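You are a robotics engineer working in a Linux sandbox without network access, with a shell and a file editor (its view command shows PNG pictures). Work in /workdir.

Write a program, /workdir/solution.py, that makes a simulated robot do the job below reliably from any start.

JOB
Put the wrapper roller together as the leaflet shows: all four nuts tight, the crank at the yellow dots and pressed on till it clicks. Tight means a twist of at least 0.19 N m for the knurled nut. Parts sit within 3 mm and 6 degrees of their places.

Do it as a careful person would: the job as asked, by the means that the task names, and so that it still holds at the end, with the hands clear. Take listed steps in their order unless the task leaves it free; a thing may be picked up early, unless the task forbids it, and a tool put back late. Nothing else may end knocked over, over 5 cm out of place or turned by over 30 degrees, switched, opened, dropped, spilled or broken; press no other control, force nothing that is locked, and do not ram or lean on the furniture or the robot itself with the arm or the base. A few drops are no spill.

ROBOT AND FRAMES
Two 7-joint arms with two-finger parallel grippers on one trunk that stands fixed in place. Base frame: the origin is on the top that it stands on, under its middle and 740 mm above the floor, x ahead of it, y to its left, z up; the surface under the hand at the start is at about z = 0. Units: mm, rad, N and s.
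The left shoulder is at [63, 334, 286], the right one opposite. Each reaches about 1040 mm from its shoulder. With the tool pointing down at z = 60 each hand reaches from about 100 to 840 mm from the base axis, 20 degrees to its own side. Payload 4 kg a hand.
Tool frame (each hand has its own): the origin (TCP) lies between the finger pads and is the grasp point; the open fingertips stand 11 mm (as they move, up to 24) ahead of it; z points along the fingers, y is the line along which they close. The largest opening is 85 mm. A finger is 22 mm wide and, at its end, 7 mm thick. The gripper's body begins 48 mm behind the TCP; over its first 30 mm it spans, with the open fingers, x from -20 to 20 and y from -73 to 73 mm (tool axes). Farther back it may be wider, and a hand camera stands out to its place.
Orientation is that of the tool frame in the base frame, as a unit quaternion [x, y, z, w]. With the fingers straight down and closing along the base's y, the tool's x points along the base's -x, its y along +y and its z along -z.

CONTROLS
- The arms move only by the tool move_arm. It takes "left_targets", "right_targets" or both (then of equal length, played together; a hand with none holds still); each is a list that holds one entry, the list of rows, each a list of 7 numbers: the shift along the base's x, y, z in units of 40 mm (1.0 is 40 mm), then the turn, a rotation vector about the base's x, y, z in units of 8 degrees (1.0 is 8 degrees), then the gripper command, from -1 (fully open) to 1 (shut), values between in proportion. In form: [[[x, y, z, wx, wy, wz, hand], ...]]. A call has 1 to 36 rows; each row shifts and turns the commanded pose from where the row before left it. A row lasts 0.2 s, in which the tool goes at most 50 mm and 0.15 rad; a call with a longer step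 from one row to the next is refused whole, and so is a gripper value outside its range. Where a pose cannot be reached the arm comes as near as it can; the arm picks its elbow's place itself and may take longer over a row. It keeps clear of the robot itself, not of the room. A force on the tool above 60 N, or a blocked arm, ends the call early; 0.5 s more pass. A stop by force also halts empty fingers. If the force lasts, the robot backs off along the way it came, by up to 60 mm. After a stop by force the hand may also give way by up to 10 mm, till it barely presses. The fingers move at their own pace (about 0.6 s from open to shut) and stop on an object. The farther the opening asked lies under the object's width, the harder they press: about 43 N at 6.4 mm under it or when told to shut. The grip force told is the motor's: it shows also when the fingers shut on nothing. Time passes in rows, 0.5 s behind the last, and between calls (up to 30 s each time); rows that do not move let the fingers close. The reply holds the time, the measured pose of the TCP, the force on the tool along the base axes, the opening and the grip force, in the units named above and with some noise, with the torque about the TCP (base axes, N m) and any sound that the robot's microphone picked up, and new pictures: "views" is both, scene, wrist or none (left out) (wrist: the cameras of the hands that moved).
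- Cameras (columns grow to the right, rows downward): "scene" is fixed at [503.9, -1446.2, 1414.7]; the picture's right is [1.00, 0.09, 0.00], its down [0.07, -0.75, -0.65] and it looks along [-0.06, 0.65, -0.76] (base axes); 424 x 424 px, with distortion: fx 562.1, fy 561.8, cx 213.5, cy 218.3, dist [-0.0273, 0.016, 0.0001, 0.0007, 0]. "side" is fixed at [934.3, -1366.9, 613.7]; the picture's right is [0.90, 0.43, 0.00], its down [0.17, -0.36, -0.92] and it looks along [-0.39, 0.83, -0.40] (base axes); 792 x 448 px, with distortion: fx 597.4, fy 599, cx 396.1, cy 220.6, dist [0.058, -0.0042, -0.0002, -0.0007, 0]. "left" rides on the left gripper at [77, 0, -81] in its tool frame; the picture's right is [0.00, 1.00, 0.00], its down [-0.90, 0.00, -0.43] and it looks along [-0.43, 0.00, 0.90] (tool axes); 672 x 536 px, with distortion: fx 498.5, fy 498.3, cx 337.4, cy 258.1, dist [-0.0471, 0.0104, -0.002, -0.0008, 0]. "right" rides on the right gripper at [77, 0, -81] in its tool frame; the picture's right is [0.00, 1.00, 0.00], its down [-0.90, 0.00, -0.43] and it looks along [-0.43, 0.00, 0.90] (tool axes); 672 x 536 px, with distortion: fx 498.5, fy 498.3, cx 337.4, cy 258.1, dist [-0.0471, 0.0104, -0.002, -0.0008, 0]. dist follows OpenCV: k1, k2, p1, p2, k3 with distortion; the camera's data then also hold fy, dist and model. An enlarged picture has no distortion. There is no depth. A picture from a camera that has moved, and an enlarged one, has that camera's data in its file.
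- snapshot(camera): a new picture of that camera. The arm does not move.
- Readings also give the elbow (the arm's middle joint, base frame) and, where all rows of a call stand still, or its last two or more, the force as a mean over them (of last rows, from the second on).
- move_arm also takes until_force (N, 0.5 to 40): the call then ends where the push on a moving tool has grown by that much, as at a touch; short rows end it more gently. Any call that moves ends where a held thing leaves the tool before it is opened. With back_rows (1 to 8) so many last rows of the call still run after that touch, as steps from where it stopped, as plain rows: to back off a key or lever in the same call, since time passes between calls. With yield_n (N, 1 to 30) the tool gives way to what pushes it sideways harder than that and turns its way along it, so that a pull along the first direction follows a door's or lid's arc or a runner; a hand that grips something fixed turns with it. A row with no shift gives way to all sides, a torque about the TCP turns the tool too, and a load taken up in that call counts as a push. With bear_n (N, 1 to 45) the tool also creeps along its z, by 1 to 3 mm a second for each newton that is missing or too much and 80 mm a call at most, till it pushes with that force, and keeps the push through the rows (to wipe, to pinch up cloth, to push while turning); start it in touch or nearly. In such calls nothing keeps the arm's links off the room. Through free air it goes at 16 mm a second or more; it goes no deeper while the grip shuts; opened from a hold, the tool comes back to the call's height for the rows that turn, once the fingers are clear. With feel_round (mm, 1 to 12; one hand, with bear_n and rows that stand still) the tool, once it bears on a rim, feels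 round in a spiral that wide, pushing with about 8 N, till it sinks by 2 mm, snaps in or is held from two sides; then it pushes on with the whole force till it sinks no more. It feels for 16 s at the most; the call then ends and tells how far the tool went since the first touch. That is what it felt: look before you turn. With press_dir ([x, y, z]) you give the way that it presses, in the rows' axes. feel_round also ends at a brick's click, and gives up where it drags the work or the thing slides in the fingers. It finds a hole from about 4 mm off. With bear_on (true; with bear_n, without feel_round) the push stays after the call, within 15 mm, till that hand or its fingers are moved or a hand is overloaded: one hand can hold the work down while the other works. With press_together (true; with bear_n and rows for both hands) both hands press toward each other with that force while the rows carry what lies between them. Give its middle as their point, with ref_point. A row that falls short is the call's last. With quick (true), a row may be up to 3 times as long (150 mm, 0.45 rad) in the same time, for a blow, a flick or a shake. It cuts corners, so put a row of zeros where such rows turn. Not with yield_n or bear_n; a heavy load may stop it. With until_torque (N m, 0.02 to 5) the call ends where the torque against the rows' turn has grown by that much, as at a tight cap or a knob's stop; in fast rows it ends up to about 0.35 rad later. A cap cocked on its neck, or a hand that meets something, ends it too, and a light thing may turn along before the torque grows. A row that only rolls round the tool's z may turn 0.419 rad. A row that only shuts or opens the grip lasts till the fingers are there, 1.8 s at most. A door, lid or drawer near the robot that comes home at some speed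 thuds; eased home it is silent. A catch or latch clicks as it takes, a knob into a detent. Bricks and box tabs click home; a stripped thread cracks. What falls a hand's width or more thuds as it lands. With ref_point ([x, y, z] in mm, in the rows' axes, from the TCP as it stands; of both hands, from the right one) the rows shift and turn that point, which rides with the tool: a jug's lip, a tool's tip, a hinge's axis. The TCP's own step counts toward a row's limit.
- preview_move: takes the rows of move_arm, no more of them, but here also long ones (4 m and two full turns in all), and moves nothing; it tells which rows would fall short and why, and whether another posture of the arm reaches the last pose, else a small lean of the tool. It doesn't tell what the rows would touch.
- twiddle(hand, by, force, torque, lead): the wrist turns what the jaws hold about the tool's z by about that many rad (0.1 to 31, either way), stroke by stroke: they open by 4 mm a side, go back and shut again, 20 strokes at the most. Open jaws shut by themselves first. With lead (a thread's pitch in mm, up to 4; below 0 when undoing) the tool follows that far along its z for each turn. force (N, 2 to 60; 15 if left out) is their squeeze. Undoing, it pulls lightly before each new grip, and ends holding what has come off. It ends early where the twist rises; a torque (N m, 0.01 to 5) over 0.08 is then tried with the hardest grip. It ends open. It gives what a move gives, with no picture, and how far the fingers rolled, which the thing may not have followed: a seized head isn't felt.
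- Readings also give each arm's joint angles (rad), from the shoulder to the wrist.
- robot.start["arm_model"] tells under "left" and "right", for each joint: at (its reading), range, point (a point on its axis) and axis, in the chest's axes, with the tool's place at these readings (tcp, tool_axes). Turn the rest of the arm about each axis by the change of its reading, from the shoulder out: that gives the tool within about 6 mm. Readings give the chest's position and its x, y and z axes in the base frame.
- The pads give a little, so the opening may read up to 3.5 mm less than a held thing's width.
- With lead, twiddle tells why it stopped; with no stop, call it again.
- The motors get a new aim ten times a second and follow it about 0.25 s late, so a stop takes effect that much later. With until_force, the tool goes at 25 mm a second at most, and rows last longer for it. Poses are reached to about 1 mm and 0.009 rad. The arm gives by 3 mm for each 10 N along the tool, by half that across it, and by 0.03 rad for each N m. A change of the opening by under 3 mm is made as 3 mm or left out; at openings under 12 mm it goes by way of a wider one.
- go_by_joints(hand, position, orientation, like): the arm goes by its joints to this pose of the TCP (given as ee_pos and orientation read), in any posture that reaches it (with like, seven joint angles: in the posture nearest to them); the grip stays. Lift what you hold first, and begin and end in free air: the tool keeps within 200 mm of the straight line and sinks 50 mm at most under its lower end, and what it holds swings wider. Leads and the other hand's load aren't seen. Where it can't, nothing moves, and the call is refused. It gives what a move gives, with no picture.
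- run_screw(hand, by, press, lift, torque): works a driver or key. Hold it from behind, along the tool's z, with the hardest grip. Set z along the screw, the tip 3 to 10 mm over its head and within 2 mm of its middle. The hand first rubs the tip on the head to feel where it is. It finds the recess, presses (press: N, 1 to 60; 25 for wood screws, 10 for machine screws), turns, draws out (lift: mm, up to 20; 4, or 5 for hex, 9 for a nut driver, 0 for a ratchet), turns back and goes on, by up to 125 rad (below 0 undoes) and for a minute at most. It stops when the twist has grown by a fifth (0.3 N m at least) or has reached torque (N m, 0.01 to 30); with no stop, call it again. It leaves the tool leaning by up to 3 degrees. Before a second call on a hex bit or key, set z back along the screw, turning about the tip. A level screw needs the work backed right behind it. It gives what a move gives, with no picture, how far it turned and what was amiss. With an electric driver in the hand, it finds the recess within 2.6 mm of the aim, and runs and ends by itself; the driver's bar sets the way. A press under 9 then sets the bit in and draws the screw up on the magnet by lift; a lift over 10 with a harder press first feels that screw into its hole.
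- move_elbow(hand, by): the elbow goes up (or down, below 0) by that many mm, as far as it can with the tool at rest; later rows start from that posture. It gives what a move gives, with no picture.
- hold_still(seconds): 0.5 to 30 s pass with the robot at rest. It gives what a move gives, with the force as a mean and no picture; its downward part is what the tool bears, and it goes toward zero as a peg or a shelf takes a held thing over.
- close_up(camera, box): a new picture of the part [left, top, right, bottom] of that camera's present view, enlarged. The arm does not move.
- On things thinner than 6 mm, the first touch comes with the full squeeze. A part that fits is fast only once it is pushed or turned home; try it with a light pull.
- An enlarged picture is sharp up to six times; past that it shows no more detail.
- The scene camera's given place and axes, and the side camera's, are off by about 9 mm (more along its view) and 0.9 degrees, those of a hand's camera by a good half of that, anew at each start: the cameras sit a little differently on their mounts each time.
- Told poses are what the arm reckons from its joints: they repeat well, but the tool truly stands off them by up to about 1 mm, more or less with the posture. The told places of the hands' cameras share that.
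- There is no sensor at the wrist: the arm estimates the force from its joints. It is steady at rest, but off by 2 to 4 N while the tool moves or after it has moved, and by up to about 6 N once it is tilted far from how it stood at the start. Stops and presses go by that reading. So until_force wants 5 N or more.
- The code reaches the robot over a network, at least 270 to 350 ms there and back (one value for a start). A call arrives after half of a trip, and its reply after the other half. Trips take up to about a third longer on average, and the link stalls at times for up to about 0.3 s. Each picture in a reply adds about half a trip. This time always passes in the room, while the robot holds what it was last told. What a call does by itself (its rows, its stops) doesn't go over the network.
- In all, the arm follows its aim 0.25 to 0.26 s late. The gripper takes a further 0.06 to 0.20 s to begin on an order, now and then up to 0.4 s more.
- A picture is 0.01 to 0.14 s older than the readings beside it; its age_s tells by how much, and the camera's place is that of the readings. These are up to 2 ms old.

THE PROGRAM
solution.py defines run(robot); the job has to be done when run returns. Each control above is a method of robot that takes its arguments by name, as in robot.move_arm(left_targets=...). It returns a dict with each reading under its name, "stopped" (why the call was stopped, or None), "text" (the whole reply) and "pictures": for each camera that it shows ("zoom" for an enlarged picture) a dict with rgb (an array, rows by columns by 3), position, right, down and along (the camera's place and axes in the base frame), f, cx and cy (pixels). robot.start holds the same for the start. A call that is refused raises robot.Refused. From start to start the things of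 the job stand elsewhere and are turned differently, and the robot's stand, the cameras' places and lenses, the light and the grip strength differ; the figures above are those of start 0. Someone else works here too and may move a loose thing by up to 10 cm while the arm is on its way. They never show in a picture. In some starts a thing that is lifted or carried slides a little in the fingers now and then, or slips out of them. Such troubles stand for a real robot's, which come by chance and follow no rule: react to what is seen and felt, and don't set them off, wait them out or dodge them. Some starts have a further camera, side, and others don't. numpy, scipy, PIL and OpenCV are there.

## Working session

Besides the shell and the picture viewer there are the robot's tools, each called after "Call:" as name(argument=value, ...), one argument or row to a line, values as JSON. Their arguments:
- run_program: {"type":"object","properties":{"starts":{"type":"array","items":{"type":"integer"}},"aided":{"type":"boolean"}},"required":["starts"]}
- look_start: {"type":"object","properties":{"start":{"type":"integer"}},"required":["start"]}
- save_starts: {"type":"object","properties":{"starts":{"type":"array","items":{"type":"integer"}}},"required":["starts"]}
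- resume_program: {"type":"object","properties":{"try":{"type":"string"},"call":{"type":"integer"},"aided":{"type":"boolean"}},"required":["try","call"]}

Start 0 reads:
time_s: 0.0
left_ee_pos: [538.4, -69.7, 315.9]
left_orientation: [0.002, 1.0, 0.0, 0.001]
left_wrist_force: [0.0, 0.0, 0.0]
left_torque: [0.0, 0.0, 0.0]
left_finger_gap: 85.2
left_gripper_force: 0.1
left_joint angles: [0.696, 0.845, 0.005, 0.534, -0.002, 1.761, 2.452]
left_elbow: [305.2, 133.0, 564.9]
right_ee_pos: [493.4, -561.3, 248.6]
right_orientation: [0.0, 1.0, 0.0, 0.0]
right_wrist_force: [0.0, 0.0, 0.0]
right_torque: [0.0, 0.0, 0.0]
right_finger_gap: 85.2
right_gripper_force: 0.1
right_joint angles: [-0.148, 0.508, 0.555, 1.436, -0.271, 1.274, -2.416]
right_elbow: [264.1, -367.0, 652.2]
chest position: [-0.1, 0.0, 285.7]
chest axes: [[1.0, 0.0002, 0.0], [-0.0002, 1.0, 0.0], [0.0, 0.0, 1.0]]
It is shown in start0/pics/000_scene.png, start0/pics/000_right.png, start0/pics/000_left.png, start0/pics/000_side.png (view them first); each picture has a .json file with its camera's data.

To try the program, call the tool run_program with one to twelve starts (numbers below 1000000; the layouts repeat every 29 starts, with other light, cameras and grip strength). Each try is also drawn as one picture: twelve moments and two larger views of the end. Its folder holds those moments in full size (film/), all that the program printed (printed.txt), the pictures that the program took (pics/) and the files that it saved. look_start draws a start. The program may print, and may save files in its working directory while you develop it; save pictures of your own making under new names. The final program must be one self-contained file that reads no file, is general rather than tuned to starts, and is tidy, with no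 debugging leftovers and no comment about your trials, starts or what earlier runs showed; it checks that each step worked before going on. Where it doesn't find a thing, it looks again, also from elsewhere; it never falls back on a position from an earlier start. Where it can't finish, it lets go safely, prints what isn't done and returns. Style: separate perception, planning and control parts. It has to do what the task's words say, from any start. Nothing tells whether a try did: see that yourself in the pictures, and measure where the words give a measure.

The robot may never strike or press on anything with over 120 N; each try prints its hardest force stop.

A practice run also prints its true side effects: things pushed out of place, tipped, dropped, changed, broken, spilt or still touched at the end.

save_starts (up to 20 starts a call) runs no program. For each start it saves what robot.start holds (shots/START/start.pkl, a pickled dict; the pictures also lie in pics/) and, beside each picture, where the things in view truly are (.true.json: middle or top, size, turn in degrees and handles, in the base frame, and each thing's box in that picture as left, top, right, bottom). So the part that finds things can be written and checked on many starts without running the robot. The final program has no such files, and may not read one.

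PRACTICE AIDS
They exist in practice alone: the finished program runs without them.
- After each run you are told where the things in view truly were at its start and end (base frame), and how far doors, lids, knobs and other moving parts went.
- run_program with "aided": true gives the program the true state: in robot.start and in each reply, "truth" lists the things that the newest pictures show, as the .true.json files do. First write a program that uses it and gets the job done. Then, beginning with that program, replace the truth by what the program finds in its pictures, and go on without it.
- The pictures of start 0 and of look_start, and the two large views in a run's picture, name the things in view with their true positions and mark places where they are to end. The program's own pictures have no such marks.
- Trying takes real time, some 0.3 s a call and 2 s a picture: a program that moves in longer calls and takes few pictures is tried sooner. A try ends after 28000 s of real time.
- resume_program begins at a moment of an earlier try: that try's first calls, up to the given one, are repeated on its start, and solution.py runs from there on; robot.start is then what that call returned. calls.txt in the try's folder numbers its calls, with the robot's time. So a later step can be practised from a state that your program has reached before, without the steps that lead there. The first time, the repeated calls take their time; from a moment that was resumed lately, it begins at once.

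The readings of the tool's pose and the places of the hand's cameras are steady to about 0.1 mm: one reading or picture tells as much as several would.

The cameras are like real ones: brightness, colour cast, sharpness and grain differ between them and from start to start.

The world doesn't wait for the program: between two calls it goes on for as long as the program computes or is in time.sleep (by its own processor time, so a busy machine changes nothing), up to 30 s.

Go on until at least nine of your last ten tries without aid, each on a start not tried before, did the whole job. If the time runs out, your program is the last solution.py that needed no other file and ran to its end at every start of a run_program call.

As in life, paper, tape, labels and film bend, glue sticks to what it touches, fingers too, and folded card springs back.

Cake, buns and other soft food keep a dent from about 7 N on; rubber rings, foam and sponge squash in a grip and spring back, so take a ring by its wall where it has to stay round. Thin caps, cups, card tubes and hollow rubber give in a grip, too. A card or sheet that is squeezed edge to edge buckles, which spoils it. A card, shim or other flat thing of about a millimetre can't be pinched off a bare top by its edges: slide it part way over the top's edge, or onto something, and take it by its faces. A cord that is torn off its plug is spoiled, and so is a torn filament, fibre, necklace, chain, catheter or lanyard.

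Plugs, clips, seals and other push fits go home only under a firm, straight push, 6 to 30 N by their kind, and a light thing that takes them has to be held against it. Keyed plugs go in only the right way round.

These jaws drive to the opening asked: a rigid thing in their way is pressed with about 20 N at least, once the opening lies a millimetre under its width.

```bash
cd /workdir; ls -laR . | head -60; for f in start0/pics/*.json; do echo $f; cat $f; echo; done; nproc; free -g; python3 -V; pip list 2>/dev/null
```

```text
.:
total 16
drwxr-xr-x  4 agent agent 4096 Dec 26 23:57 .
drwxr-xr-x 22 root  root  4096 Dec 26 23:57 ..
drwxr-xr-x  2 agent agent 4096 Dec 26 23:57 pics
drwxr-xr-x  3 agent agent 4096 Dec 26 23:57 start0

./pics:
total 8
drwxr-xr-x 2 agent agent 4096 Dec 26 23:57 .
drwxr-xr-x 4 agent agent 4096 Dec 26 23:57 ..

./start0:
total 12
drwxr-xr-x 3 agent agent 4096 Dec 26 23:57 .
drwxr-xr-x 4 agent agent 4096 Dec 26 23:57 ..
drwxr-xr-x 2 agent agent 4096 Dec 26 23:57 pics

./start0/pics:
total 1848
drwxr-xr-x 2 agent agent   4096 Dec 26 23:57 .
drwxr-xr-x 3 agent agent   4096 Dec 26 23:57 ..
-rw-r--r-- 1 agent agent    272 Jan  1  1970 000_left.json
-rw-r--r-- 1 agent agent 525818 Jan  1  1970 000_left.png
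-rw-r--r-- 1 agent agent    271 Jan  1  1970 000_right.json
-rw-r--r-- 1 agent agent 517038 Jan  1  1970 000_right.png
-rw-r--r-- 1 agent agent    274 Jan  1  1970 000_scene.json
-rw-r--r-- 1 agent agent 323041 Jan  1  1970 000_scene.png
-rw-r--r-- 1 agent agent    273 Jan  1  1970 000_side.json
-rw-r--r-- 1 agent agent 492628 Jan  1  1970 000_side.png
start0/pics/000_left.json
{"position": [460.9, -69.4, 398.1], "right": [0.0022, 1.0, 0.0004], "down": [0.9012, -0.0022, 0.4335], "along": [0.4335, -0.0005, -0.9012], "f": 498.5, "cx": 337.4, "cy": 258.1, "fy": 498.3, "dist": [-0.0471, 0.0104, -0.002, -0.0008, 0], "model": "radial", "age_s": 0.075}
start0/pics/000_right.json
{"position": [416.2, -562.2, 330.3], "right": [-0.0014, 1.0, 0.0001], "down": [0.9022, 0.0011, 0.4314], "along": [0.4314, 0.0007, -0.9022], "f": 498.5, "cx": 337.4, "cy": 258.1, "fy": 498.3, "dist": [-0.0471, 0.0104, -0.002, -0.0008, 0], "model": "radial", "age_s": 0.08}
start0/pics/000_scene.json
{"position": [503.9, -1446.2, 1414.7], "right": [0.9963, 0.0865, 0.0], "down": [0.0655, -0.7548, -0.6527], "along": [-0.0565, 0.6502, -0.7576], "f": 562.1, "cx": 213.5, "cy": 218.3, "fy": 561.8, "dist": [-0.0273, 0.016, 0.0001, 0.0007, 0], "model": "radial", "age_s": 0.079}
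start0/pics/000_side.json
{"position": [934.3, -1366.9, 613.7], "right": [0.9032, 0.4292, 0.0], "down": [0.1702, -0.3581, -0.918], "along": [-0.394, 0.8292, -0.3965], "f": 597.4, "cx": 396.1, "cy": 220.6, "fy": 599.0, "dist": [0.058, -0.0042, -0.0002, -0.0007, 0], "model": "radial", "age_s": 0.089}
2
               total        used        free      shared  buff/cache   available
Mem:               3           0           3           0           0           3
Swap:              0           0           0
Python 3.13.15
```

View /workdir/start0/pics/000_scene.png

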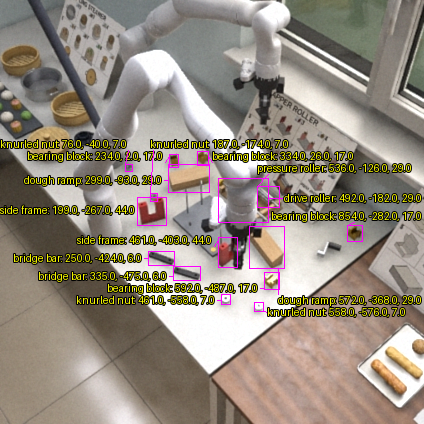

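View /workdir/start0/pics/000_right.png

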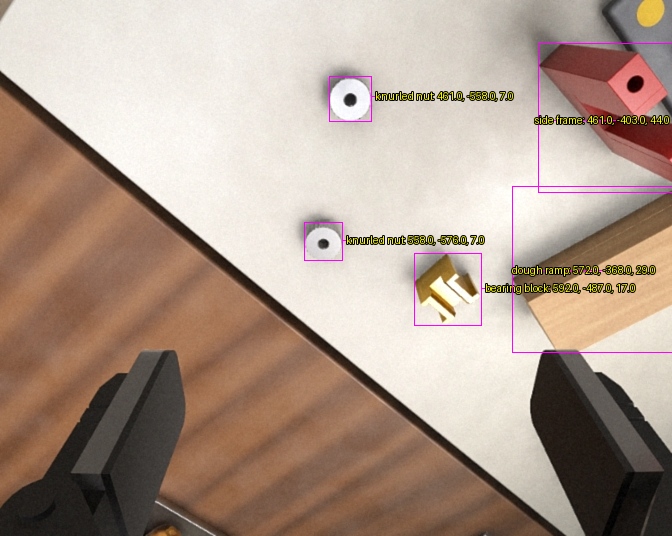

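View /workdir/start0/pics/000_left.png

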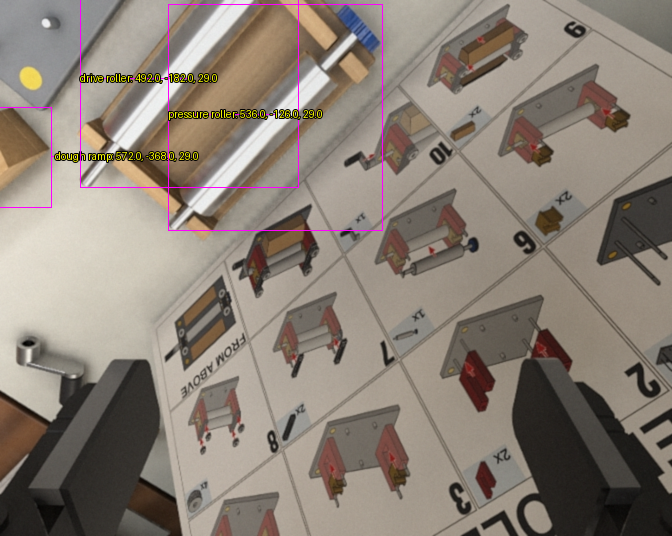

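View /workdir/start0/pics/000_side.png

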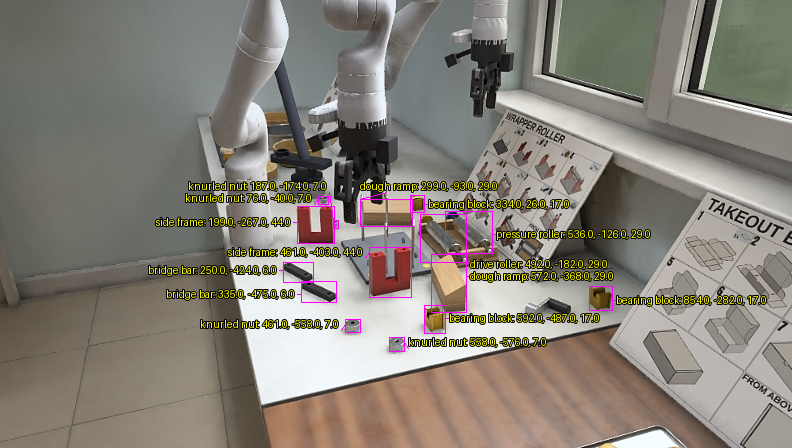

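Call:
save_starts(
  starts=[0,1,2,3,4,5,6,7,8,9,10,11,12,13,14],
)

```text
shots/0: start.pkl, pics/000_scene.true.json, pics/000_right.true.json, pics/000_left.true.json, pics/000_side.true.json
shots/1: start.pkl, pics/000_scene.true.json, pics/000_right.true.json, pics/000_left.true.json, pics/000_side.true.json
shots/2: start.pkl, pics/000_scene.true.json, pics/000_right.true.json, pics/000_left.true.json, pics/000_side.true.json
shots/3: start.pkl, pics/000_scene.true.json, pics/000_right.true.json, pics/000_left.true.json, pics/000_side.true.json
shots/4: start.pkl, pics/000_scene.true.json, pics/000_right.true.json, pics/000_left.true.json, pics/000_side.true.json
shots/5: start.pkl, pics/000_scene.true.json, pics/000_right.true.json, pics/000_left.true.json, pics/000_side.true.json
shots/6: start.pkl, pics/000_scene.true.json, pics/000_right.true.json, pics/000_left.true.json, pics/000_side.true.json
shots/7: start.pkl, pics/000_scene.true.json, pics/000_right.true.json, pics/000_left.true.json, pics/000_side.true.json
shots/8: start.pkl, pics/000_scene.true.json, pics/000_right.true.json, pics/000_left.true.json, pics/000_side.true.json
shots/9: start.pkl, pics/000_scene.true.json, pics/000_right.true.json, pics/000_left.true.json, pics/000_side.true.json
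shots/10: start.pkl, pics/000_scene.true.json, pics/000_right.true.json, pics/000_left.true.json, pics/000_side.true.json
shots/11: start.pkl, pics/000_scene.true.json, pics/000_right.true.json, pics/000_left.true.json, pics/000_side.true.json
shots/12: start.pkl, pics/000_scene.true.json, pics/000_right.true.json, pics/000_left.true.json, pics/000_side.true.json
shots/13: start.pkl, pics/000_scene.true.json, pics/000_right.true.json, pics/000_left.true.json, pics/000_side.true.json
shots/14: start.pkl, pics/000_scene.true.json, pics/000_right.true.json, pics/000_left.true.json, pics/000_side.true.json
```

```bash
cd /workdir; python3 -c "
import numpy, scipy, PIL, cv2
print(numpy.__version__, scipy.__version__, PIL.__version__, cv2.__version__)
"; python3 -c "import matplotlib" ; python3 -c "import numba"; python3 -c "import torch"; python3 -c "import sklearn"; which gcc g++ cc; df -h .
```

```text
2.3.5 1.16.1 12.3.0 4.12.0
Filesystem      Size  Used Avail Use% Mounted on
/dev/vda        252G  1.4G   80G   2% /Traceback (most recent call last):
  File "<string>", line 1, in <module>
    import matplotlib
ModuleNotFoundError: No module named 'matplotlib'
Traceback (most recent call last):
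  File "<string>", line 1, in <module>
    import numba
ModuleNotFoundError: No module named 'numba'
Traceback (most recent call last):
  File "<string>", line 1, in <module>
    import torch
ModuleNotFoundError: No module named 'torch'
Traceback (most recent call last):
  File "<string>", line 1, in <module>
    import sklearn
ModuleNotFoundError: No module named 'sklearn'
which: no gcc in (/usr/local/sbin:/usr/local/bin:/usr/sbin:/usr/bin:/sbin:/bin)
which: no g++ in (/usr/local/sbin:/usr/local/bin:/usr/sbin:/usr/bin:/sbin:/bin)
which: no cc in (/usr/local/sbin:/usr/local/bin:/usr/sbin:/usr/bin:/sbin:/bin)
```

Call:
save_starts(
  starts=[15,16,17,18,19,20,21,22,23,24,25,26,27,28],
)

```text
shots/15: start.pkl, pics/000_scene.true.json, pics/000_right.true.json, pics/000_left.true.json, pics/000_side.true.json
shots/16: start.pkl, pics/000_scene.true.json, pics/000_right.true.json, pics/000_left.true.json, pics/000_side.true.json
shots/17: start.pkl, pics/000_scene.true.json, pics/000_right.true.json, pics/000_left.true.json, pics/000_side.true.json
shots/18: start.pkl, pics/000_scene.true.json, pics/000_right.true.json, pics/000_left.true.json, pics/000_side.true.json
shots/19: start.pkl, pics/000_scene.true.json, pics/000_right.true.json, pics/000_left.true.json, pics/000_side.true.json
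shots/20: start.pkl, pics/000_scene.true.json, pics/000_right.true.json, pics/000_left.true.json, pics/000_side.true.json
shots/21: start.pkl, pics/000_scene.true.json, pics/000_right.true.json, pics/000_left.true.json, pics/000_side.true.json
shots/22: start.pkl, pics/000_scene.true.json, pics/000_right.true.json, pics/000_left.true.json, pics/000_side.true.json
shots/23: start.pkl, pics/000_scene.true.json, pics/000_right.true.json, pics/000_left.true.json, pics/000_side.true.json
shots/24: start.pkl, pics/000_scene.true.json, pics/000_right.true.json, pics/000_left.true.json, pics/000_side.true.json
shots/25: start.pkl, pics/000_scene.true.json, pics/000_right.true.json, pics/000_left.true.json, pics/000_side.true.json
shots/26: start.pkl, pics/000_scene.true.json, pics/000_right.true.json, pics/000_left.true.json, pics/000_side.true.json
shots/27: start.pkl, pics/000_scene.true.json, pics/000_right.true.json, pics/000_left.true.json, pics/000_side.true.json
shots/28: start.pkl, pics/000_scene.true.json, pics/000_right.true.json, pics/000_left.true.json, pics/000_side.true.json
```

```bash
cd /workdir; cat shots/0/pics/000_scene.true.json; echo; python3 -c "
import pickle
s=pickle.load(open('shots/0/start.pkl','rb'))
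for k,v in s.items():
    if k=='pictures':
        for c,p in v.items(): print(c,{a:(b.shape if a=='rgb' else b) for a,b in p.items()})
    else: print(k,':',v)
"
```

```text
{"time_s": 0.0, "things": [{"name": "side frame", "centre": [199.0, -267.0, 44.0], "size": [18.0, 82.0, 88.0], "yaw": -66.0, "tilt": 0, "foot_top_z": [0.0, 89.0], "box": [137, 197, 166, 225]}, {"name": "bridge bar", "centre": [250.0, -424.0, 6.0], "size": [18.0, 82.0, 12.0], "yaw": 71.0, "tilt": 0, "foot_top_z": [0.0, 12.0], "box": [148, 251, 174, 265]}, {"name": "bearing block", "centre": [234.0, 2.0, 17.0], "size": [26.0, 33.0, 33.0], "yaw": 18.0, "tilt": 0, "foot_top_z": [0.0, 33.0], "box": [169, 154, 178, 167]}, {"name": "bearing block", "centre": [334.0, 26.0, 17.0], "size": [26.0, 33.0, 33.0], "yaw": -132.0, "tilt": 0, "foot_top_z": [0.0, 33.0], "box": [197, 151, 208, 165]}, {"name": "dough ramp", "centre": [299.0, -93.0, 29.0], "size": [132.0, 40.0, 58.0], "yaw": 23.0, "tilt": 0, "foot_top_z": [0.0, 58.0], "box": [168, 164, 209, 192]}, {"name": "side frame", "centre": [461.0, -403.0, 44.0], "size": [18.0, 82.0, 88.0], "yaw": -42.0, "tilt": 0, "foot_top_z": [0.0, 89.0], "box": [218, 237, 237, 267]}, {"name": "bridge bar", "centre": [335.0, -475.0, 6.0], "size": [18.0, 82.0, 12.0], "yaw": -105.0, "tilt": 0, "foot_top_z": [0.0, 12.0], "box": [173, 266, 200, 280]}, {"name": "bearing block", "centre": [854.0, -282.0, 17.0], "size": [26.0, 33.0, 33.0], "yaw": -141.0, "tilt": 0, "foot_top_z": [0.0, 33.0], "box": [347, 225, 362, 241]}, {"name": "bearing block", "centre": [592.0, -487.0, 17.0], "size": [26.0, 33.0, 33.0], "yaw": 48.0, "tilt": 0, "foot_top_z": [0.0, 33.0], "box": [264, 272, 279, 289]}, {"name": "dough ramp", "centre": [572.0, -368.0, 29.0], "size": [132.0, 40.0, 58.0], "yaw": -56.0,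 "tilt": 0, "foot_top_z": [0.0, 58.0], "box": [249, 226, 284, 268]}, {"name": "drive roller", "centre": [492.0, -182.0, 29.0], "size": [32.0, 32.0, 229.0], "yaw": 44.0, "tilt": 90, "foot_top_z": [13.0, 45.0], "box": [218, 178, 268, 222]}, {"name": "pressure roller", "centre": [536.0, -126.0, 29.0], "size": [32.0, 32.0, 209.0], "yaw": 44.0, "tilt": 90, "foot_top_z": [13.0, 45.0], "box": [257, 186, 279, 207]}, {"name": "knurled nut", "centre": [187.0, -174.0, 7.0], "size": [25.0, 24.0, 14.0], "yaw": -84.0, "tilt": 0, "foot_top_z": [0.0, 14.0], "box": [150, 193, 157, 201]}, {"name": "knurled nut", "centre": [76.0, -40.0, 7.0], "size": [25.0, 24.0, 14.0], "yaw": -166.0, "tilt": 0, "foot_top_z": [0.0, 14.0], "box": [125, 164, 132, 171]}, {"name": "knurled nut", "centre": [558.0, -576.0, 7.0], "size": [25.0, 24.0, 14.0], "yaw": 87.0, "tilt": 0, "foot_top_z": [0.0, 14.0], "box": [254, 302, 263, 311]}, {"name": "knurled nut", "centre": [461.0, -558.0, 7.0], "size": [25.0, 24.0, 14.0], "yaw": 43.0, "tilt": 0, "foot_top_z": [0.0, 14.0], "box": [221, 294, 230, 304]}]}
stopped : None
text : time_s: 0.0
left_ee_pos: [538.4, -69.7, 315.9]
left_orientation: [0.002, 1.0, 0.0, 0.001]
left_wrist_force: [0.0, 0.0, 0.0]
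left_torque: [0.0, 0.0, 0.0]
left_finger_gap: 85.2
left_gripper_force: 0.1
left_joint angles: [0.696, 0.845, 0.005, 0.534, -0.002, 1.761, 2.452]
left_elbow: [305.2, 133.0, 564.9]
right_ee_pos: [493.4, -561.3, 248.6]
right_orientation: [0.0, 1.0, 0.0, 0.0]
right_wrist_force: [0.0, 0.0, 0.0]
right_torque: [0.0, 0.0, 0.0]
right_finger_gap: 85.2
right_gripper_force: 0.1
right_joint angles: [-0.148, 0.508, 0.555, 1.436, -0.271, 1.274, -2.416]
right_elbow: [264.1, -367.0, 652.2]
chest position: [-0.1, 0.0, 285.7]
chest axes: [[1.0, 0.0002, 0.0], [-0.0002, 1.0, 0.0], [0.0, 0.0, 1.0]]
time_s : 0.0
left_ee_pos : [538.4, -69.7, 315.9]
left_orientation : [0.002, 1.0, 0.0, 0.001]
left_wrist_force : [0.0, 0.0, 0.0]
left_torque : [0.0, 0.0, 0.0]
left_finger_gap : 85.2
left_gripper_force : 0.1
left_joint angles : [0.696, 0.845, 0.005, 0.534, -0.002, 1.761, 2.452]
left_elbow : [305.2, 133.0, 564.9]
right_ee_pos : [493.4, -561.3, 248.6]
right_orientation : [0.0, 1.0, 0.0, 0.0]
right_wrist_force : [0.0, 0.0, 0.0]
right_torque : [0.0, 0.0, 0.0]
right_finger_gap : 85.2
right_gripper_force : 0.1
right_joint angles : [-0.148, 0.508, 0.555, 1.436, -0.271, 1.274, -2.416]
right_elbow : [264.1, -367.0, 652.2]
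chest position : [-0.1, 0.0, 285.7]
chest axes : [[1.0, 0.0002, 0.0], [-0.0002, 1.0, 0.0], [0.0, 0.0, 1.0]]
scene {'position': array([  503.9, -1446.2,  1414.7]), 'right': array([0.9963, 0.0865, 0.    ]), 'down': array([ 0.0655, -0.7548, -0.6527]), 'along': array([-0.0565,  0.6502, -0.7576]), 'f': 562.1, 'cx': 213.5, 'cy': 218.3, 'fy': 561.8, 'dist': array([-0.0273,  0.016 ,  0.0001,  0.0007,  0.    ]), 'model': 'radial', 'age_s': 0.079, 'rgb': (424, 424, 3)}
right {'position': array([ 416.2, -562.2,  330.3]), 'right': array([-1.4e-03,  1.0e+00,  1.0e-04]), 'down': array([0.9022, 0.0011, 0.4314]), 'along': array([ 4.314e-01,  7.000e-04, -9.022e-01]), 'f': 498.5, 'cx': 337.4, 'cy': 258.1, 'fy': 498.3, 'dist': array([-0.0471,  0.0104, -0.002 , -0.0008,  0.    ]), 'model': 'radial', 'age_s': 0.08, 'rgb': (536, 672, 3)}
left {'position': array([460.9, -69.4, 398.1]), 'right': array([2.2e-03, 1.0e+00, 4.0e-04]), 'down': array([ 0.9012, -0.0022,  0.4335]), 'along': array([ 4.335e-01, -5.000e-04, -9.012e-01]), 'f': 498.5, 'cx': 337.4, 'cy': 258.1, 'fy': 498.3, 'dist': array([-0.0471,  0.0104, -0.002 , -0.0008,  0.    ]), 'model': 'radial', 'age_s': 0.075, 'rgb': (536, 672, 3)}
side {'position': array([  934.3, -1366.9,   613.7]), 'right': array([0.9032, 0.4292, 0.    ]), 'down': array([ 0.1702, -0.3581, -0.918 ]), 'along': array([-0.394 ,  0.8292, -0.3965]), 'f': 597.4, 'cx': 396.1, 'cy': 220.6, 'fy': 599.0, 'dist': array([ 0.058 , -0.0042, -0.0002, -0.0007,  0.    ]), 'model': 'radial', 'age_s': 0.089, 'rgb': (448, 792, 3)}
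arm_model : {'left': {'at': [0.69569, 0.84439, 0.00436, 0.53337, -0.00192, 1.76191, 2.45201], 'range': [[-3.05433, 3.05433], [-2.19911, 2.19911], [-3.05433, 3.05433], [0.03491, 2.53073], [-3.05433, 3.05433], [-2.04204, 2.04204], [-3.05433, 3.05433]], 'point': [[60.0, 330.0, -128.3], [63.4, 334.1, 0.0], [188.3, 238.2, 139.8], [304.9, 132.5, 279.5], [458.1, -3.2, 319.4], [538.0, -69.8, 339.7], [538.3, -69.9, 172.3]], 'axis': [[0.0, 0.0, -1.0], [0.641, 0.7676, 0.0], [0.5738, -0.4792, 0.6641], [0.6387, 0.7694, 0.0033], [0.7548, -0.6273, 0.1918], [0.639, 0.7692, 0.0015], [0.0024, -0.0001, -1.0]], 'slides': [False, False, False, False, False, False, False], 'tcp': [538.6, -69.9, 30.2], 'tool_axes': [[-1.0, 0.0036, -0.0024], [0.0036, 1.0, -0.0001], [0.0024, -0.0001, -1.0]]}, 'right': {'at': [-0.14923, 0.50824, 0.55432, 1.43641, -0.27122, 1.27357, -2.41484], 'range': [[-3.05433, 3.05433], [-2.19911, 2.19911], [-3.05433, 3.05433], [0.03491, 2.53073], [-3.05433, 3.05433], [-2.04204, 2.04204], [-3.05433, 3.05433]], 'point': [[60.0, -330.0, -128.3], [59.2, -335.3, 0.0], [159.5, -356.8, 183.8], [264.4, -367.1, 366.0], [417.1, -494.5, 303.3], [493.0, -561.7, 272.3], [493.1, -561.5, 104.8]], 'axis': [[0.0, 0.0, 1.0], [0.1486, 0.9889, 0.0], [-0.4812, 0.0723, -0.8736], [0.5811, 0.7724, -0.2562], [-0.7149, 0.635, 0.2929], [0.6641, 0.7477, 0.0], [-0.0001, 0.0, 1.0]], 'slides': [False, False, False, False, False, False, False], 'tcp': [493.1, -561.5, -37.2], 'tool_axes': [[-1.0, -0.0005, -0.0001], [-0.0005, 1.0, 0.0], [0.0001, 0.0, -1.0]]}}
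```

```bash
cd /workdir; mkdir -p v; cat > mont.py <<'EOF'
import sys, cv2, numpy as np
def mont(files, out, cols=3, scale=1.0, crop=None, labels=None):
    ims=[]
    for i,f in enumerate(files):
        im=cv2.imread(f) if isinstance(f,str) else f
        if crop: im=im[crop[1]:crop[3],crop[0]:crop[2]]
        im=cv2.resize(im,None,fx=scale,fy=scale,interpolation=cv2.INTER_CUBIC if scale>1 else cv2.INTER_AREA)
        lab=labels[i] if labels else (f[-28:] if isinstance(f,str) else '')
        cv2.putText(im,lab,(3,14),0,0.45,(0,255,255),1)
        ims.append(im)
    h=max(i.shape[0] for i in ims); w=max(i.shape[1] for i in ims)
    rows=(len(ims)+cols-1)//cols
    M=np.zeros((rows*h,cols*w,3),np.uint8)
    for i,im in enumerate(ims):
        M[i//cols*h:i//cols*h+im.shape[0], i%cols*w:i%cols*w+im.shape[1]]=im
    cv2.imwrite(out,M)
if __name__=='__main__':
    mont(sys.argv[4:],sys.argv[1],int(sys.argv[2]),float(sys.argv[3]))
EOF
python3 mont.py v/a.png 4 1.0 $(for i in 0 1 2 3 4 5 6 7 8 9 10 11; do echo shots/$i/pics/000_scene.png; done)
python3 mont.py v/b.png 4 1.0 $(for i in 12 13 14 15 16 17 18 19 20 21 22 23; do echo shots/$i/pics/000_scene.png; done)
python3 - <<'EOF'
import pickle,json,numpy as np
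for i in range(29):
    s=pickle.load(open(f'shots/{i}/start.pkl','rb'))
    print(i,s['left_ee_pos'],s['right_ee_pos'],s['chest position'],s['pictures']['scene']['position'],list(s['pictures']))
    T={}
    for c in s['pictures']:
        for t in json.load(open(f'shots/{i}/pics/000_{c}.true.json'))['things']:
            T[(t['name'],tuple(t['centre']))]=t
    print('   ',len(T),'; '.join(f"{k[0].split()[-1]} {k[1][0]:.0f},{k[1][1]:.0f}/{t['yaw']:.0f}" for k,t in sorted(T.items())))
EOF
```

```text
0 [538.4, -69.7, 315.9] [493.4, -561.3, 248.6] [-0.1, 0.0, 285.7] [  503.9 -1446.2  1414.7] ['scene', 'right', 'left', 'side']
    16 block 234,2/18; block 334,26/-132; block 592,-487/48; block 854,-282/-141; bar 250,-424/71; bar 335,-475/-105; ramp 299,-93/23; ramp 572,-368/-56; roller 492,-182/44; nut 76,-40/-166; nut 187,-174/-84; nut 461,-558/43; nut 558,-576/87; roller 536,-126/44; frame 199,-267/-66; frame 461,-403/-42
1 [373.0, -52.4, 250.7] [452.8, -498.6, 286.4] [-0.1, -0.0, 285.8] [-332.3  -47.7  729.6] ['scene', 'right', 'left', 'side']
    16 block 35,-235/72; block 211,-57/-107; block 585,-355/-147; block 630,-252/48; bar 263,-385/-4; bar 490,-489/125; ramp 309,7/40; ramp 549,-602/-131; roller 460,-153/48; nut 67,-147/62; nut 221,-133/168; nut 438,-473/-66; nut 671,-382/59; roller 499,-94/48; frame 185,-221/-51; frame 500,-383/-78
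2 [540.0, -61.6, 286.2] [444.1, -502.7, 331.5] [-0.2, 0.1, 285.8] [  644.9 -1209.7  1039.8] ['scene', 'right', 'left', 'side']
    16 block 192,-441/-13; block 394,-137/-23; block 452,-607/154; block 633,-392/150; bar 86,-443/-119; bar 396,-673/-81; ramp 208,-262/-62; ramp 615,-515/104; roller 476,-313/46; nut 75,-187/-121; nut 207,-31/170; nut 476,-717/112; nut 518,-691/-137; roller 517,-256/46; frame 228,-485/-52; frame 319,-569/-27
3 [371.7, -54.1, 254.2] [431.9, -616.3, 302.6] [-0.0, 0.1, 285.9] [-247.6  -90.8  861.6] ['scene', 'right', 'left', 'side']
    16 block 94,-178/47; block 221,-367/21; block 601,-247/76; block 623,-373/86; bar 235,-16/-76; bar 399,-515/-142; ramp 309,57/136; ramp 530,-369/-50; roller 458,-151/45; nut 137,49/127; nut 207,-93/-67; nut 458,-506/-114; nut 606,-478/-59; roller 500,-94/45; frame 232,-142/-41; frame 447,-418/-76
4 [372.4, -51.8, 252.6] [445.5, -606.2, 240.7] [0.2, -0.2, 285.8] [ 813.2 -597.7  891.3] ['scene', 'right', 'left', 'side']
    16 block 167,-84/-2; block 200,-278/80; block 327,-410/67; block 576,-315/-132; bar 305,52/-168; bar 486,-305/-51; ramp 281,-17/-44; ramp 704,-400/-134; roller 448,-143/51; nut 114,-172/79; nut 240,-89/-118; nut 476,-473/27; nut 485,-546/-100; roller 484,-83/51; frame 245,-152/-53; frame 495,-390/-45
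5 [374.2, -37.9, 336.4] [452.3, -601.3, 263.4] [-0.1, 0.1, 285.9] [-274.8 -182.9  935.2] ['scene', 'right', 'left', 'side']
    16 block 137,-280/-6; block 204,-30/148; block 595,-255/43; block 760,-273/140; bar 83,-208/-127; bar 332,-412/-128; ramp 287,-6/-41; ramp 563,-343/-25; roller 449,-136/44; nut 3,-211/158; nut 194,129/-52; nut 461,-598/-149; nut 526,-455/-16; roller 492,-80/44; frame 228,-135/-47; frame 458,-415/-54
6 [543.5, -4.3, 328.9] [429.3, -479.5, 258.3] [0.1, -0.1, 285.6] [-368.  -112.5  684.7] ['scene', 'right', 'left', 'side']
    16 block 68,-211/-110; block 93,-16/153; block 189,-280/65; block 686,-417/136; bar 174,-115/-47; bar 538,-476/-106; ramp 322,4/179; ramp 580,-296/-129; roller 458,-151/45; nut 129,-190/-147; nut 172,0/-104; nut 430,-644/35; nut 643,-450/23; roller 500,-94/45; frame 220,-190/-38; frame 445,-403/-77
7 [452.3, -85.0, 323.5] [392.8, -605.5, 349.6] [0.0, -0.1, 285.8] [  506.3 -1122.2   654.1] ['scene', 'right', 'left', 'side']
    16 block 176,-59/40; block 360,-23/26; block 413,-443/44; block 493,-364/-106; bar 190,-320/21; bar 574,-581/-164; ramp 200,115/108; ramp 583,-279/-125; roller 457,-149/45; nut 91,-226/89; nut 112,38/87; nut 534,-513/29; nut 556,-419/90; roller 499,-92/45; frame 195,-123/-62; frame 408,-384/-45
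8 [451.4, -86.8, 256.8] [432.6, -615.6, 291.9] [-0.1, -0.1, 285.7] [-229.8  -27.6  841.6] ['scene', 'right', 'left', 'side']
    16 block 107,-15/-131; block 148,-174/141; block 331,-541/-31; block 457,-357/171; bar 244,-100/-147; bar 373,-623/30; ramp 305,20/173; ramp 626,-371/155; roller 475,-168/41; nut 88,-194/136; nut 99,-146/-51; nut 439,-566/114; nut 546,-499/7; roller 520,-114/41; frame 210,-183/-44; frame 328,-423/-82
9 [374.9, -29.1, 244.6] [386.0, -540.1, 338.2] [-0.0, -0.1, 285.9] [  783.3 -1270.9   841.3] ['scene', 'right', 'left', 'side']
    16 block 42,-105/117; block 172,-310/29; block 318,-520/118; block 506,-600/112; bar 298,-28/-150; bar 750,-279/-119; ramp 62,-208/43; ramp 552,-312/58; roller 414,-188/47; nut 167,-124/-101; nut 220,3/-173; nut 288,-616/-62; nut 619,-489/43; roller 454,-130/47; frame 235,-148/-56; frame 416,-461/-25
10 [373.0, -50.5, 259.6] [452.1, -601.4, 289.8] [-0.1, -0.1, 285.8] [1044.7 -505.   675.7] ['scene', 'right', 'left', 'side']
    16 block 219,-142/-30; block 320,-210/151; block 355,-729/-9; block 611,-420/77; bar 54,-429/-35; bar 525,-577/35; crank 720,-491/36; ramp 196,-488/100; ramp 527,-486/-37; roller 449,-298/44; nut 231,-214/115; nut 505,-623/-29; nut 599,-612/-148; roller 492,-242/44; frame 229,-301/-40; frame 389,-537/-46
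11 [375.8, -5.5, 241.4] [399.7, -439.1, 326.0] [-0.1, -0.1, 285.9] [  326.7 -1064.    774.5] ['scene', 'right', 'left', 'side']
    16 block 87,-72/138; block 151,-42/61; block 269,-571/100; block 573,-514/-2; bar 303,-477/-89; bar 759,-440/-152; ramp 261,-8/-54; ramp 606,-427/112; roller 474,-246/38; nut 130,-253/68; nut 168,90/56; nut 512,-482/-87; nut 533,-629/-38; roller 523,-194/38; frame 176,-287/-33; frame 377,-509/-39
12 [451.3, -88.0, 292.9] [438.0, -646.8, 303.1] [0.0, 0.0, 285.9] [ 691.8 -774.7  792.6] ['scene', 'right', 'left', 'side']
    16 block 220,-65/-171; block 267,-117/-86; block 286,-431/-36; block 480,-459/-3; bar 203,-376/-53; bar 516,-393/-177; ramp 244,40/-36; ramp 618,-347/146; roller 464,-165/42; nut 98,-37/-177; nut 130,-96/-169; nut 461,-529/-39; nut 616,-472/-21; roller 509,-110/42; frame 190,-175/-28; frame 370,-420/-54
13 [543.1, -11.4, 300.5] [463.2, -582.8, 300.3] [-0.1, 0.1, 285.8] [1067.1 -656.3 1166.7] ['scene', 'right', 'left', 'side']
    16 block 213,-289/86; block 310,-44/1; block 649,-390/51; block 754,-272/62; bar 211,-110/-47; bar 719,-435/13; ramp 249,63/-173; ramp 611,-267/-149; roller 451,-147/40; nut 75,-114/85; nut 159,-220/141; nut 514,-527/100; nut 578,-494/69; roller 498,-94/40; frame 267,-126/-25; frame 395,-426/-56
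14 [542.3, -35.9, 289.8] [431.2, -557.8, 284.8] [0.1, 0.0, 285.8] [1024.5 -401.6  720.4] ['scene', 'right', 'left', 'side']
    16 block 100,-147/-104; block 233,-433/-11; block 406,-580/55; block 745,-340/-141; bar 154,-54/149; bar 344,-520/122; ramp 337,-82/-154; ramp 605,-427/-63; roller 458,-222/45; nut 33,-119/18; nut 118,-218/-21; nut 414,-643/60; nut 552,-502/103; roller 500,-165/45; frame 242,-205/-37; frame 450,-496/-51
15 [373.6, -41.0, 265.3] [369.0, -574.0, 331.9] [0.0, 0.1, 285.8] [ 704.8 -973.6  737. ] ['scene', 'right', 'left', 'side']
    16 block 120,-427/126; block 194,-409/84; block 336,-656/104; block 649,-565/-41; bar 376,-629/-138; bar 421,-583/-139; ramp 311,-141/-36; ramp 565,-429/43; roller 446,-293/46; nut 117,-220/-76; nut 153,-302/60; nut 449,-674/170; nut 537,-553/-53; roller 487,-235/46; frame 224,-295/-40; frame 468,-528/-36
16 [374.6, -36.4, 330.5] [369.7, -508.5, 340.5] [0.1, 0.2, 285.9] [ 746.9 -949.3  617.5] ['scene', 'right', 'left', 'side']
    16 block 132,-233/106; block 251,61/-122; block 278,-417/-152; block 677,-439/127; bar 344,23/35; bar 413,-524/23; crank 671,-300/22; ramp 252,-27/-39; ramp 575,-403/-87; roller 456,-146/45; nut 178,-114/-165; nut 367,-568/124; nut 492,-483/-152; roller 498,-89/45; frame 232,-173/-37; frame 495,-320/-48
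17 [372.7, -47.8, 279.0] [371.4, -505.2, 345.9] [0.0, -0.2, 285.8] [1027.7 -538.2 1133. ] ['scene', 'right', 'left', 'side']
    16 block 98,-6/74; block 296,-29/-35; block 363,-407/60; block 569,-446/59; bar 237,-461/-34; bar 270,-348/-136; ramp 221,49/29; ramp 541,-290/-26; roller 427,-123/40; nut 73,-80/-86; nut 152,-105/-113; nut 429,-426/-115; nut 484,-392/-43; roller 474,-70/40; frame 154,-259/-84; frame 419,-323/-49
18 [541.4, -42.9, 314.5] [422.7, -503.0, 258.3] [-0.1, -0.0, 285.8] [  706.8 -1065.3   659. ] ['scene', 'right', 'left', 'side']
    16 block 42,-95/-3; block 117,-246/-17; block 481,-626/-25; block 547,-701/156; bar 168,-402/22; bar 686,-535/-73; crank 641,-447/57; ramp 323,-135/-145; ramp 528,-552/-62; roller 462,-299/46; nut 163,-170/-20; nut 448,-680/-41; nut 593,-500/145; roller 503,-241/46; frame 221,-292/-47; frame 416,-515/-41
19 [374.7, -33.1, 245.3] [455.8, -598.2, 266.5] [-0.1, 0.2, 285.8] [1244.8 -702.7  984.9] ['scene', 'right', 'left', 'side']
    16 block 228,-87/84; block 305,-152/-165; block 562,-427/78; block 804,-294/64; bar 102,-61/102; bar 388,-513/110; ramp 346,-18/150; ramp 501,-564/-115; roller 526,-218/46; nut 128,-154/-91; nut 135,-218/146; nut 573,-489/51; nut 652,-441/110; roller 567,-161/46; frame 230,-209/-42; frame 329,-414/-40
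20 [536.3, -90.3, 243.2] [460.3, -479.0, 340.7] [-0.0, 0.2, 285.8] [  609.2 -1302.6   810. ] ['scene', 'right', 'left', 'side']
    16 block 80,72/-179; block 116,-68/-36; block 439,-514/159; block 687,-395/61; bar 286,-393/51; bar 540,-484/138; ramp 320,12/-136; ramp 558,-320/-24; roller 435,-146/46; nut 198,-105/-28; nut 258,-146/-107; nut 499,-562/-148; nut 646,-469/-7; roller 476,-89/46; frame 194,-300/-79; frame 458,-365/-82
21 [452.5, -81.0, 321.4] [397.5, -485.0, 326.2] [0.1, -0.0, 285.9] [ 762.5 -862.9  678.6] ['scene', 'right', 'left', 'side']
    16 block 139,-103/-58; block 202,-75/-53; block 343,-537/-167; block 504,-481/-142; bar 291,-408/176; bar 633,-296/-132; ramp 278,65/133; ramp 580,-314/-44; roller 446,-142/43; nut 261,-20/101; nut 264,-113/-84; nut 468,-533/89; nut 552,-517/6; roller 491,-87/43; frame 196,-200/-39; frame 348,-437/-48
22 [373.0, -48.9, 271.9] [455.3, -581.6, 321.3] [0.0, -0.0, 285.7] [-581.   178.5  810. ] ['scene', 'right', 'left', 'side']
    16 block 67,-109/-6; block 384,-460/116; block 403,-10/-101; block 600,-514/148; bar 221,-309/83; bar 502,-365/125; ramp 203,23/-73; ramp 620,-399/-136; roller 463,-162/44; nut 152,-124/-69; nut 352,-57/89; nut 490,-523/41; nut 533,-501/-89; roller 506,-106/44; frame 226,-172/-22; frame 282,-394/-47
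23 [538.9, -67.1, 308.2] [379.2, -499.4, 323.7] [0.0, -0.0, 285.6] [-273.4  -48.8  783.7] ['scene', 'right', 'left', 'side']
    16 block 145,-408/-61; block 264,-3/156; block 456,-431/-71; block 630,-424/-104; bar 346,41/-35; bar 634,-266/84; ramp 264,-100/40; ramp 558,-332/-61; roller 457,-150/40; nut 69,-221/-21; nut 117,-122/-137; nut 512,-528/68; nut 558,-509/60; roller 504,-97/40; frame 166,-265/-29; frame 444,-365/-57
24 [540.1, -58.0, 295.2] [434.8, -613.8, 296.8] [-0.0, -0.1, 285.8] [  612.2 -1121.5  1223.7] ['scene', 'right', 'left', 'side']
    16 block 101,-443/50; block 204,-540/134; block 624,-351/-105; block 792,-395/82; bar 252,-249/80; bar 307,-655/-153; ramp 301,-108/2; ramp 507,-516/50; roller 456,-293/44; nut 46,-204/-36; nut 149,-27/67; nut 580,-587/-120; nut 607,-621/-39; roller 499,-237/44; frame 201,-452/-8; frame 330,-558/-38
25 [538.8, -74.8, 314.5] [446.3, -605.3, 284.4] [-0.2, 0.2, 285.7] [-379.     2.   817.3] ['scene', 'right', 'left', 'side']
    16 block 94,174/-40; block 290,99/176; block 403,-382/13; block 527,-137/-138; bar 4,-260/-50; bar 481,-472/-47; ramp 215,60/-47; ramp 525,-265/-49; roller 369,-77/47; nut 115,-110/143; nut 136,-51/139; nut 522,-345/-162; nut 572,-367/-27; roller 410,-19/47; frame 81,-190/-20; frame 196,-321/-29
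26 [543.3, -19.3, 280.7] [370.6, -565.8, 246.5] [0.1, -0.1, 285.7] [  332.  -1096.9  1105.2] ['scene', 'right', 'left', 'side']
    16 block 195,-325/-52; block 319,-544/-167; block 342,-116/133; block 457,-565/-101; bar 150,-396/-166; bar 691,-336/47; ramp 189,-9/-40; ramp 571,-450/-51; roller 480,-238/47; nut 84,-79/-163; nut 126,-232/110; nut 454,-647/133; nut 557,-607/-133; roller 520,-180/47; frame 233,-224/-64; frame 464,-479/-32
27 [451.2, -88.7, 290.4] [425.8, -611.0, 325.2] [0.0, 0.1, 285.7] [ 703.4 -844.6  800.9] ['scene', 'right', 'left', 'side']
    16 block 176,-148/-27; block 358,50/146; block 511,-473/-78; block 781,-228/-132; bar 81,-212/-60; bar 273,-352/48; ramp 198,-52/-73; ramp 520,-347/-40; roller 450,-146/40; nut 14,-90/35; nut 245,43/33; nut 422,-507/67; nut 500,-561/50; roller 497,-93/40; frame 212,-201/-47; frame 388,-439/-49
28 [375.4, -25.4, 270.2] [374.1, -501.7, 339.7] [-0.2, 0.0, 285.6] [-242.2  -79.8  902.2] ['scene', 'right', 'left', 'side']
    16 block 80,-244/114; block 272,73/50; block 422,-499/19; block 686,-336/169; bar 207,-408/144; bar 440,-402/21; ramp 194,28/163; ramp 496,-333/-29; roller 385,-148/48; nut 55,-190/-42; nut 100,-26/116; nut 445,-568/177; nut 563,-437/-152; roller 425,-90/48; frame 147,-98/-58; frame 305,-438/-48
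```

View /workdir/v/a.png

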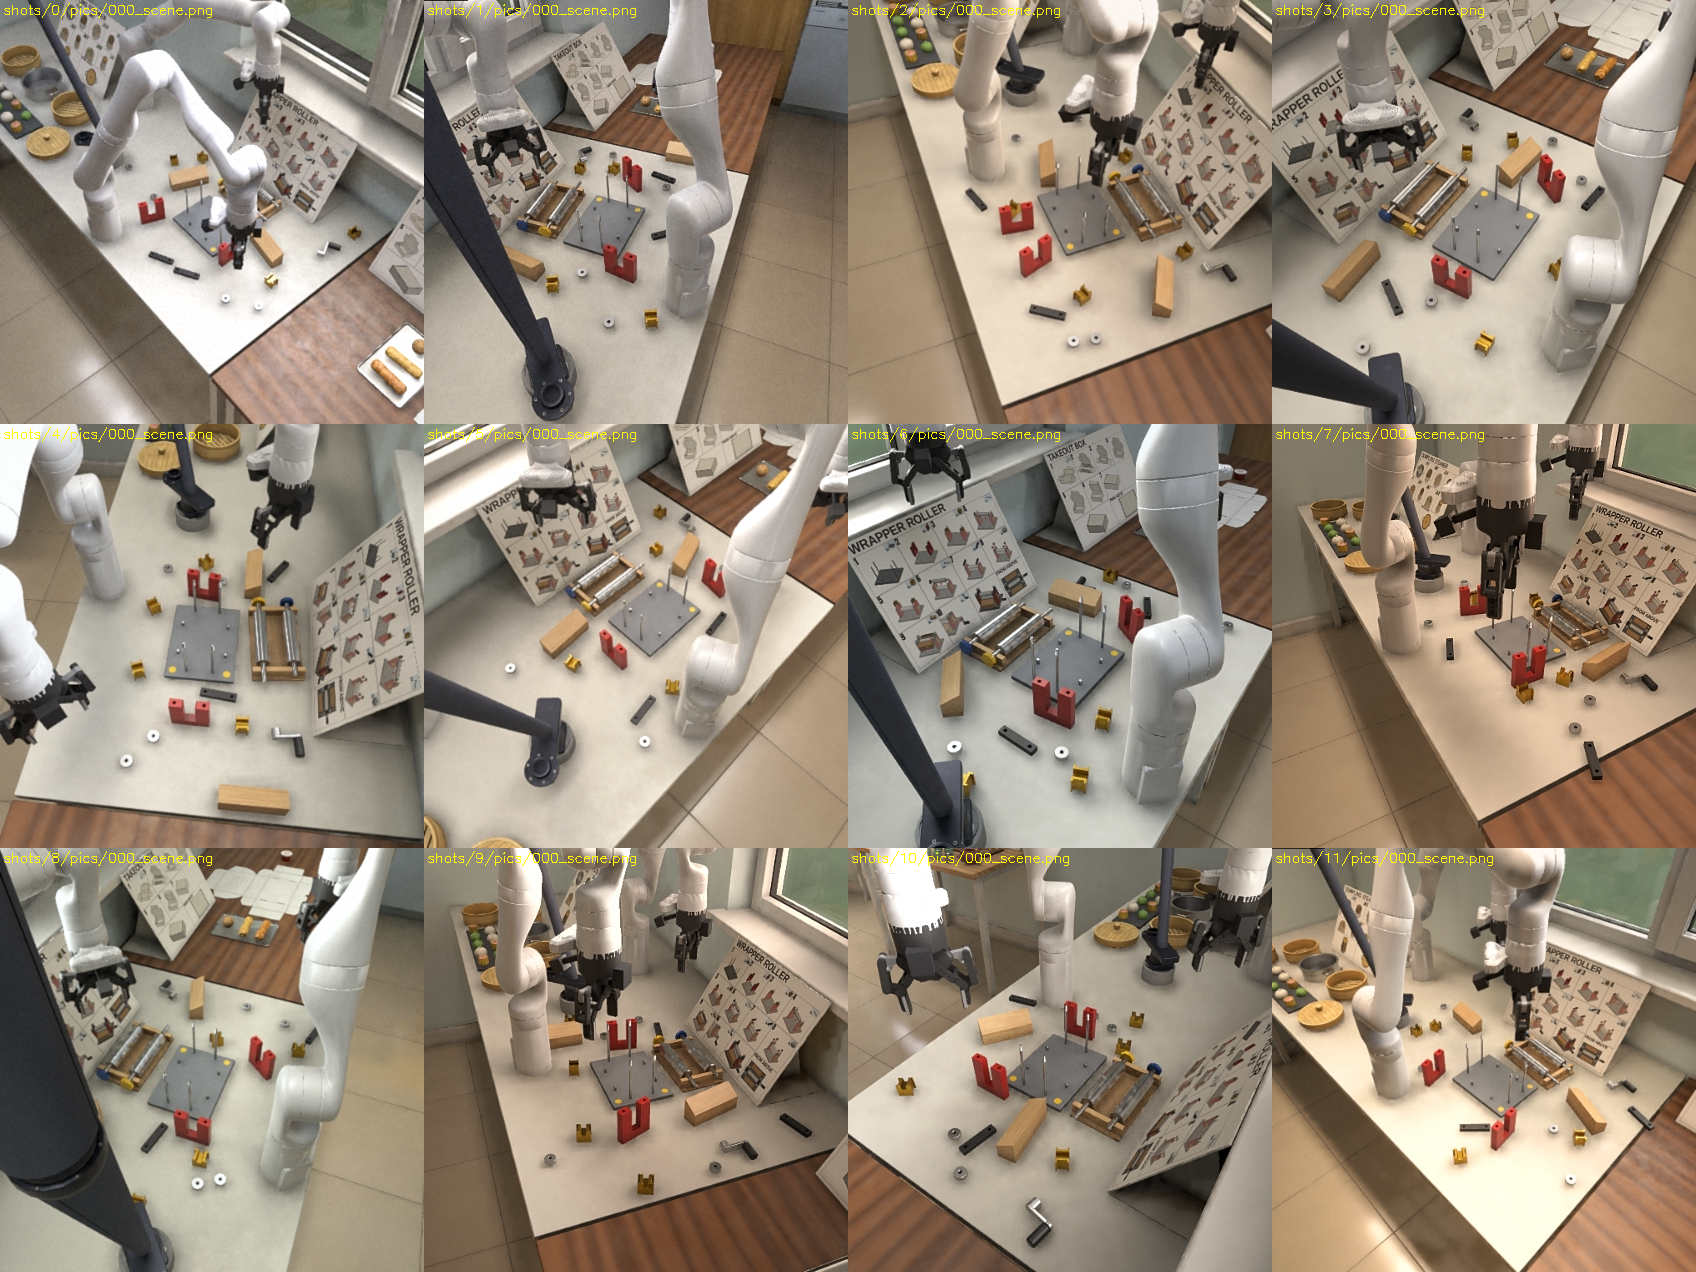

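```bash
cd /workdir; cat > solution.py <<'EOF'
import numpy as np, cv2
def run(robot):
    print(robot.start.get('truth'))
    for box in ([0,50,200,260],[0,60,100,160],[70,50,170,150],[0,130,100,230],[60,110,160,210],[110,90,210,190],[30,170,130,270],[100,170,220,260],[150,180,300,300]):
        r=robot.close_up(camera='scene',box=box)
        print(r['text'], r['pictures']['zoom']['rgb'].shape)
EOF
```

```text
(no output)
```

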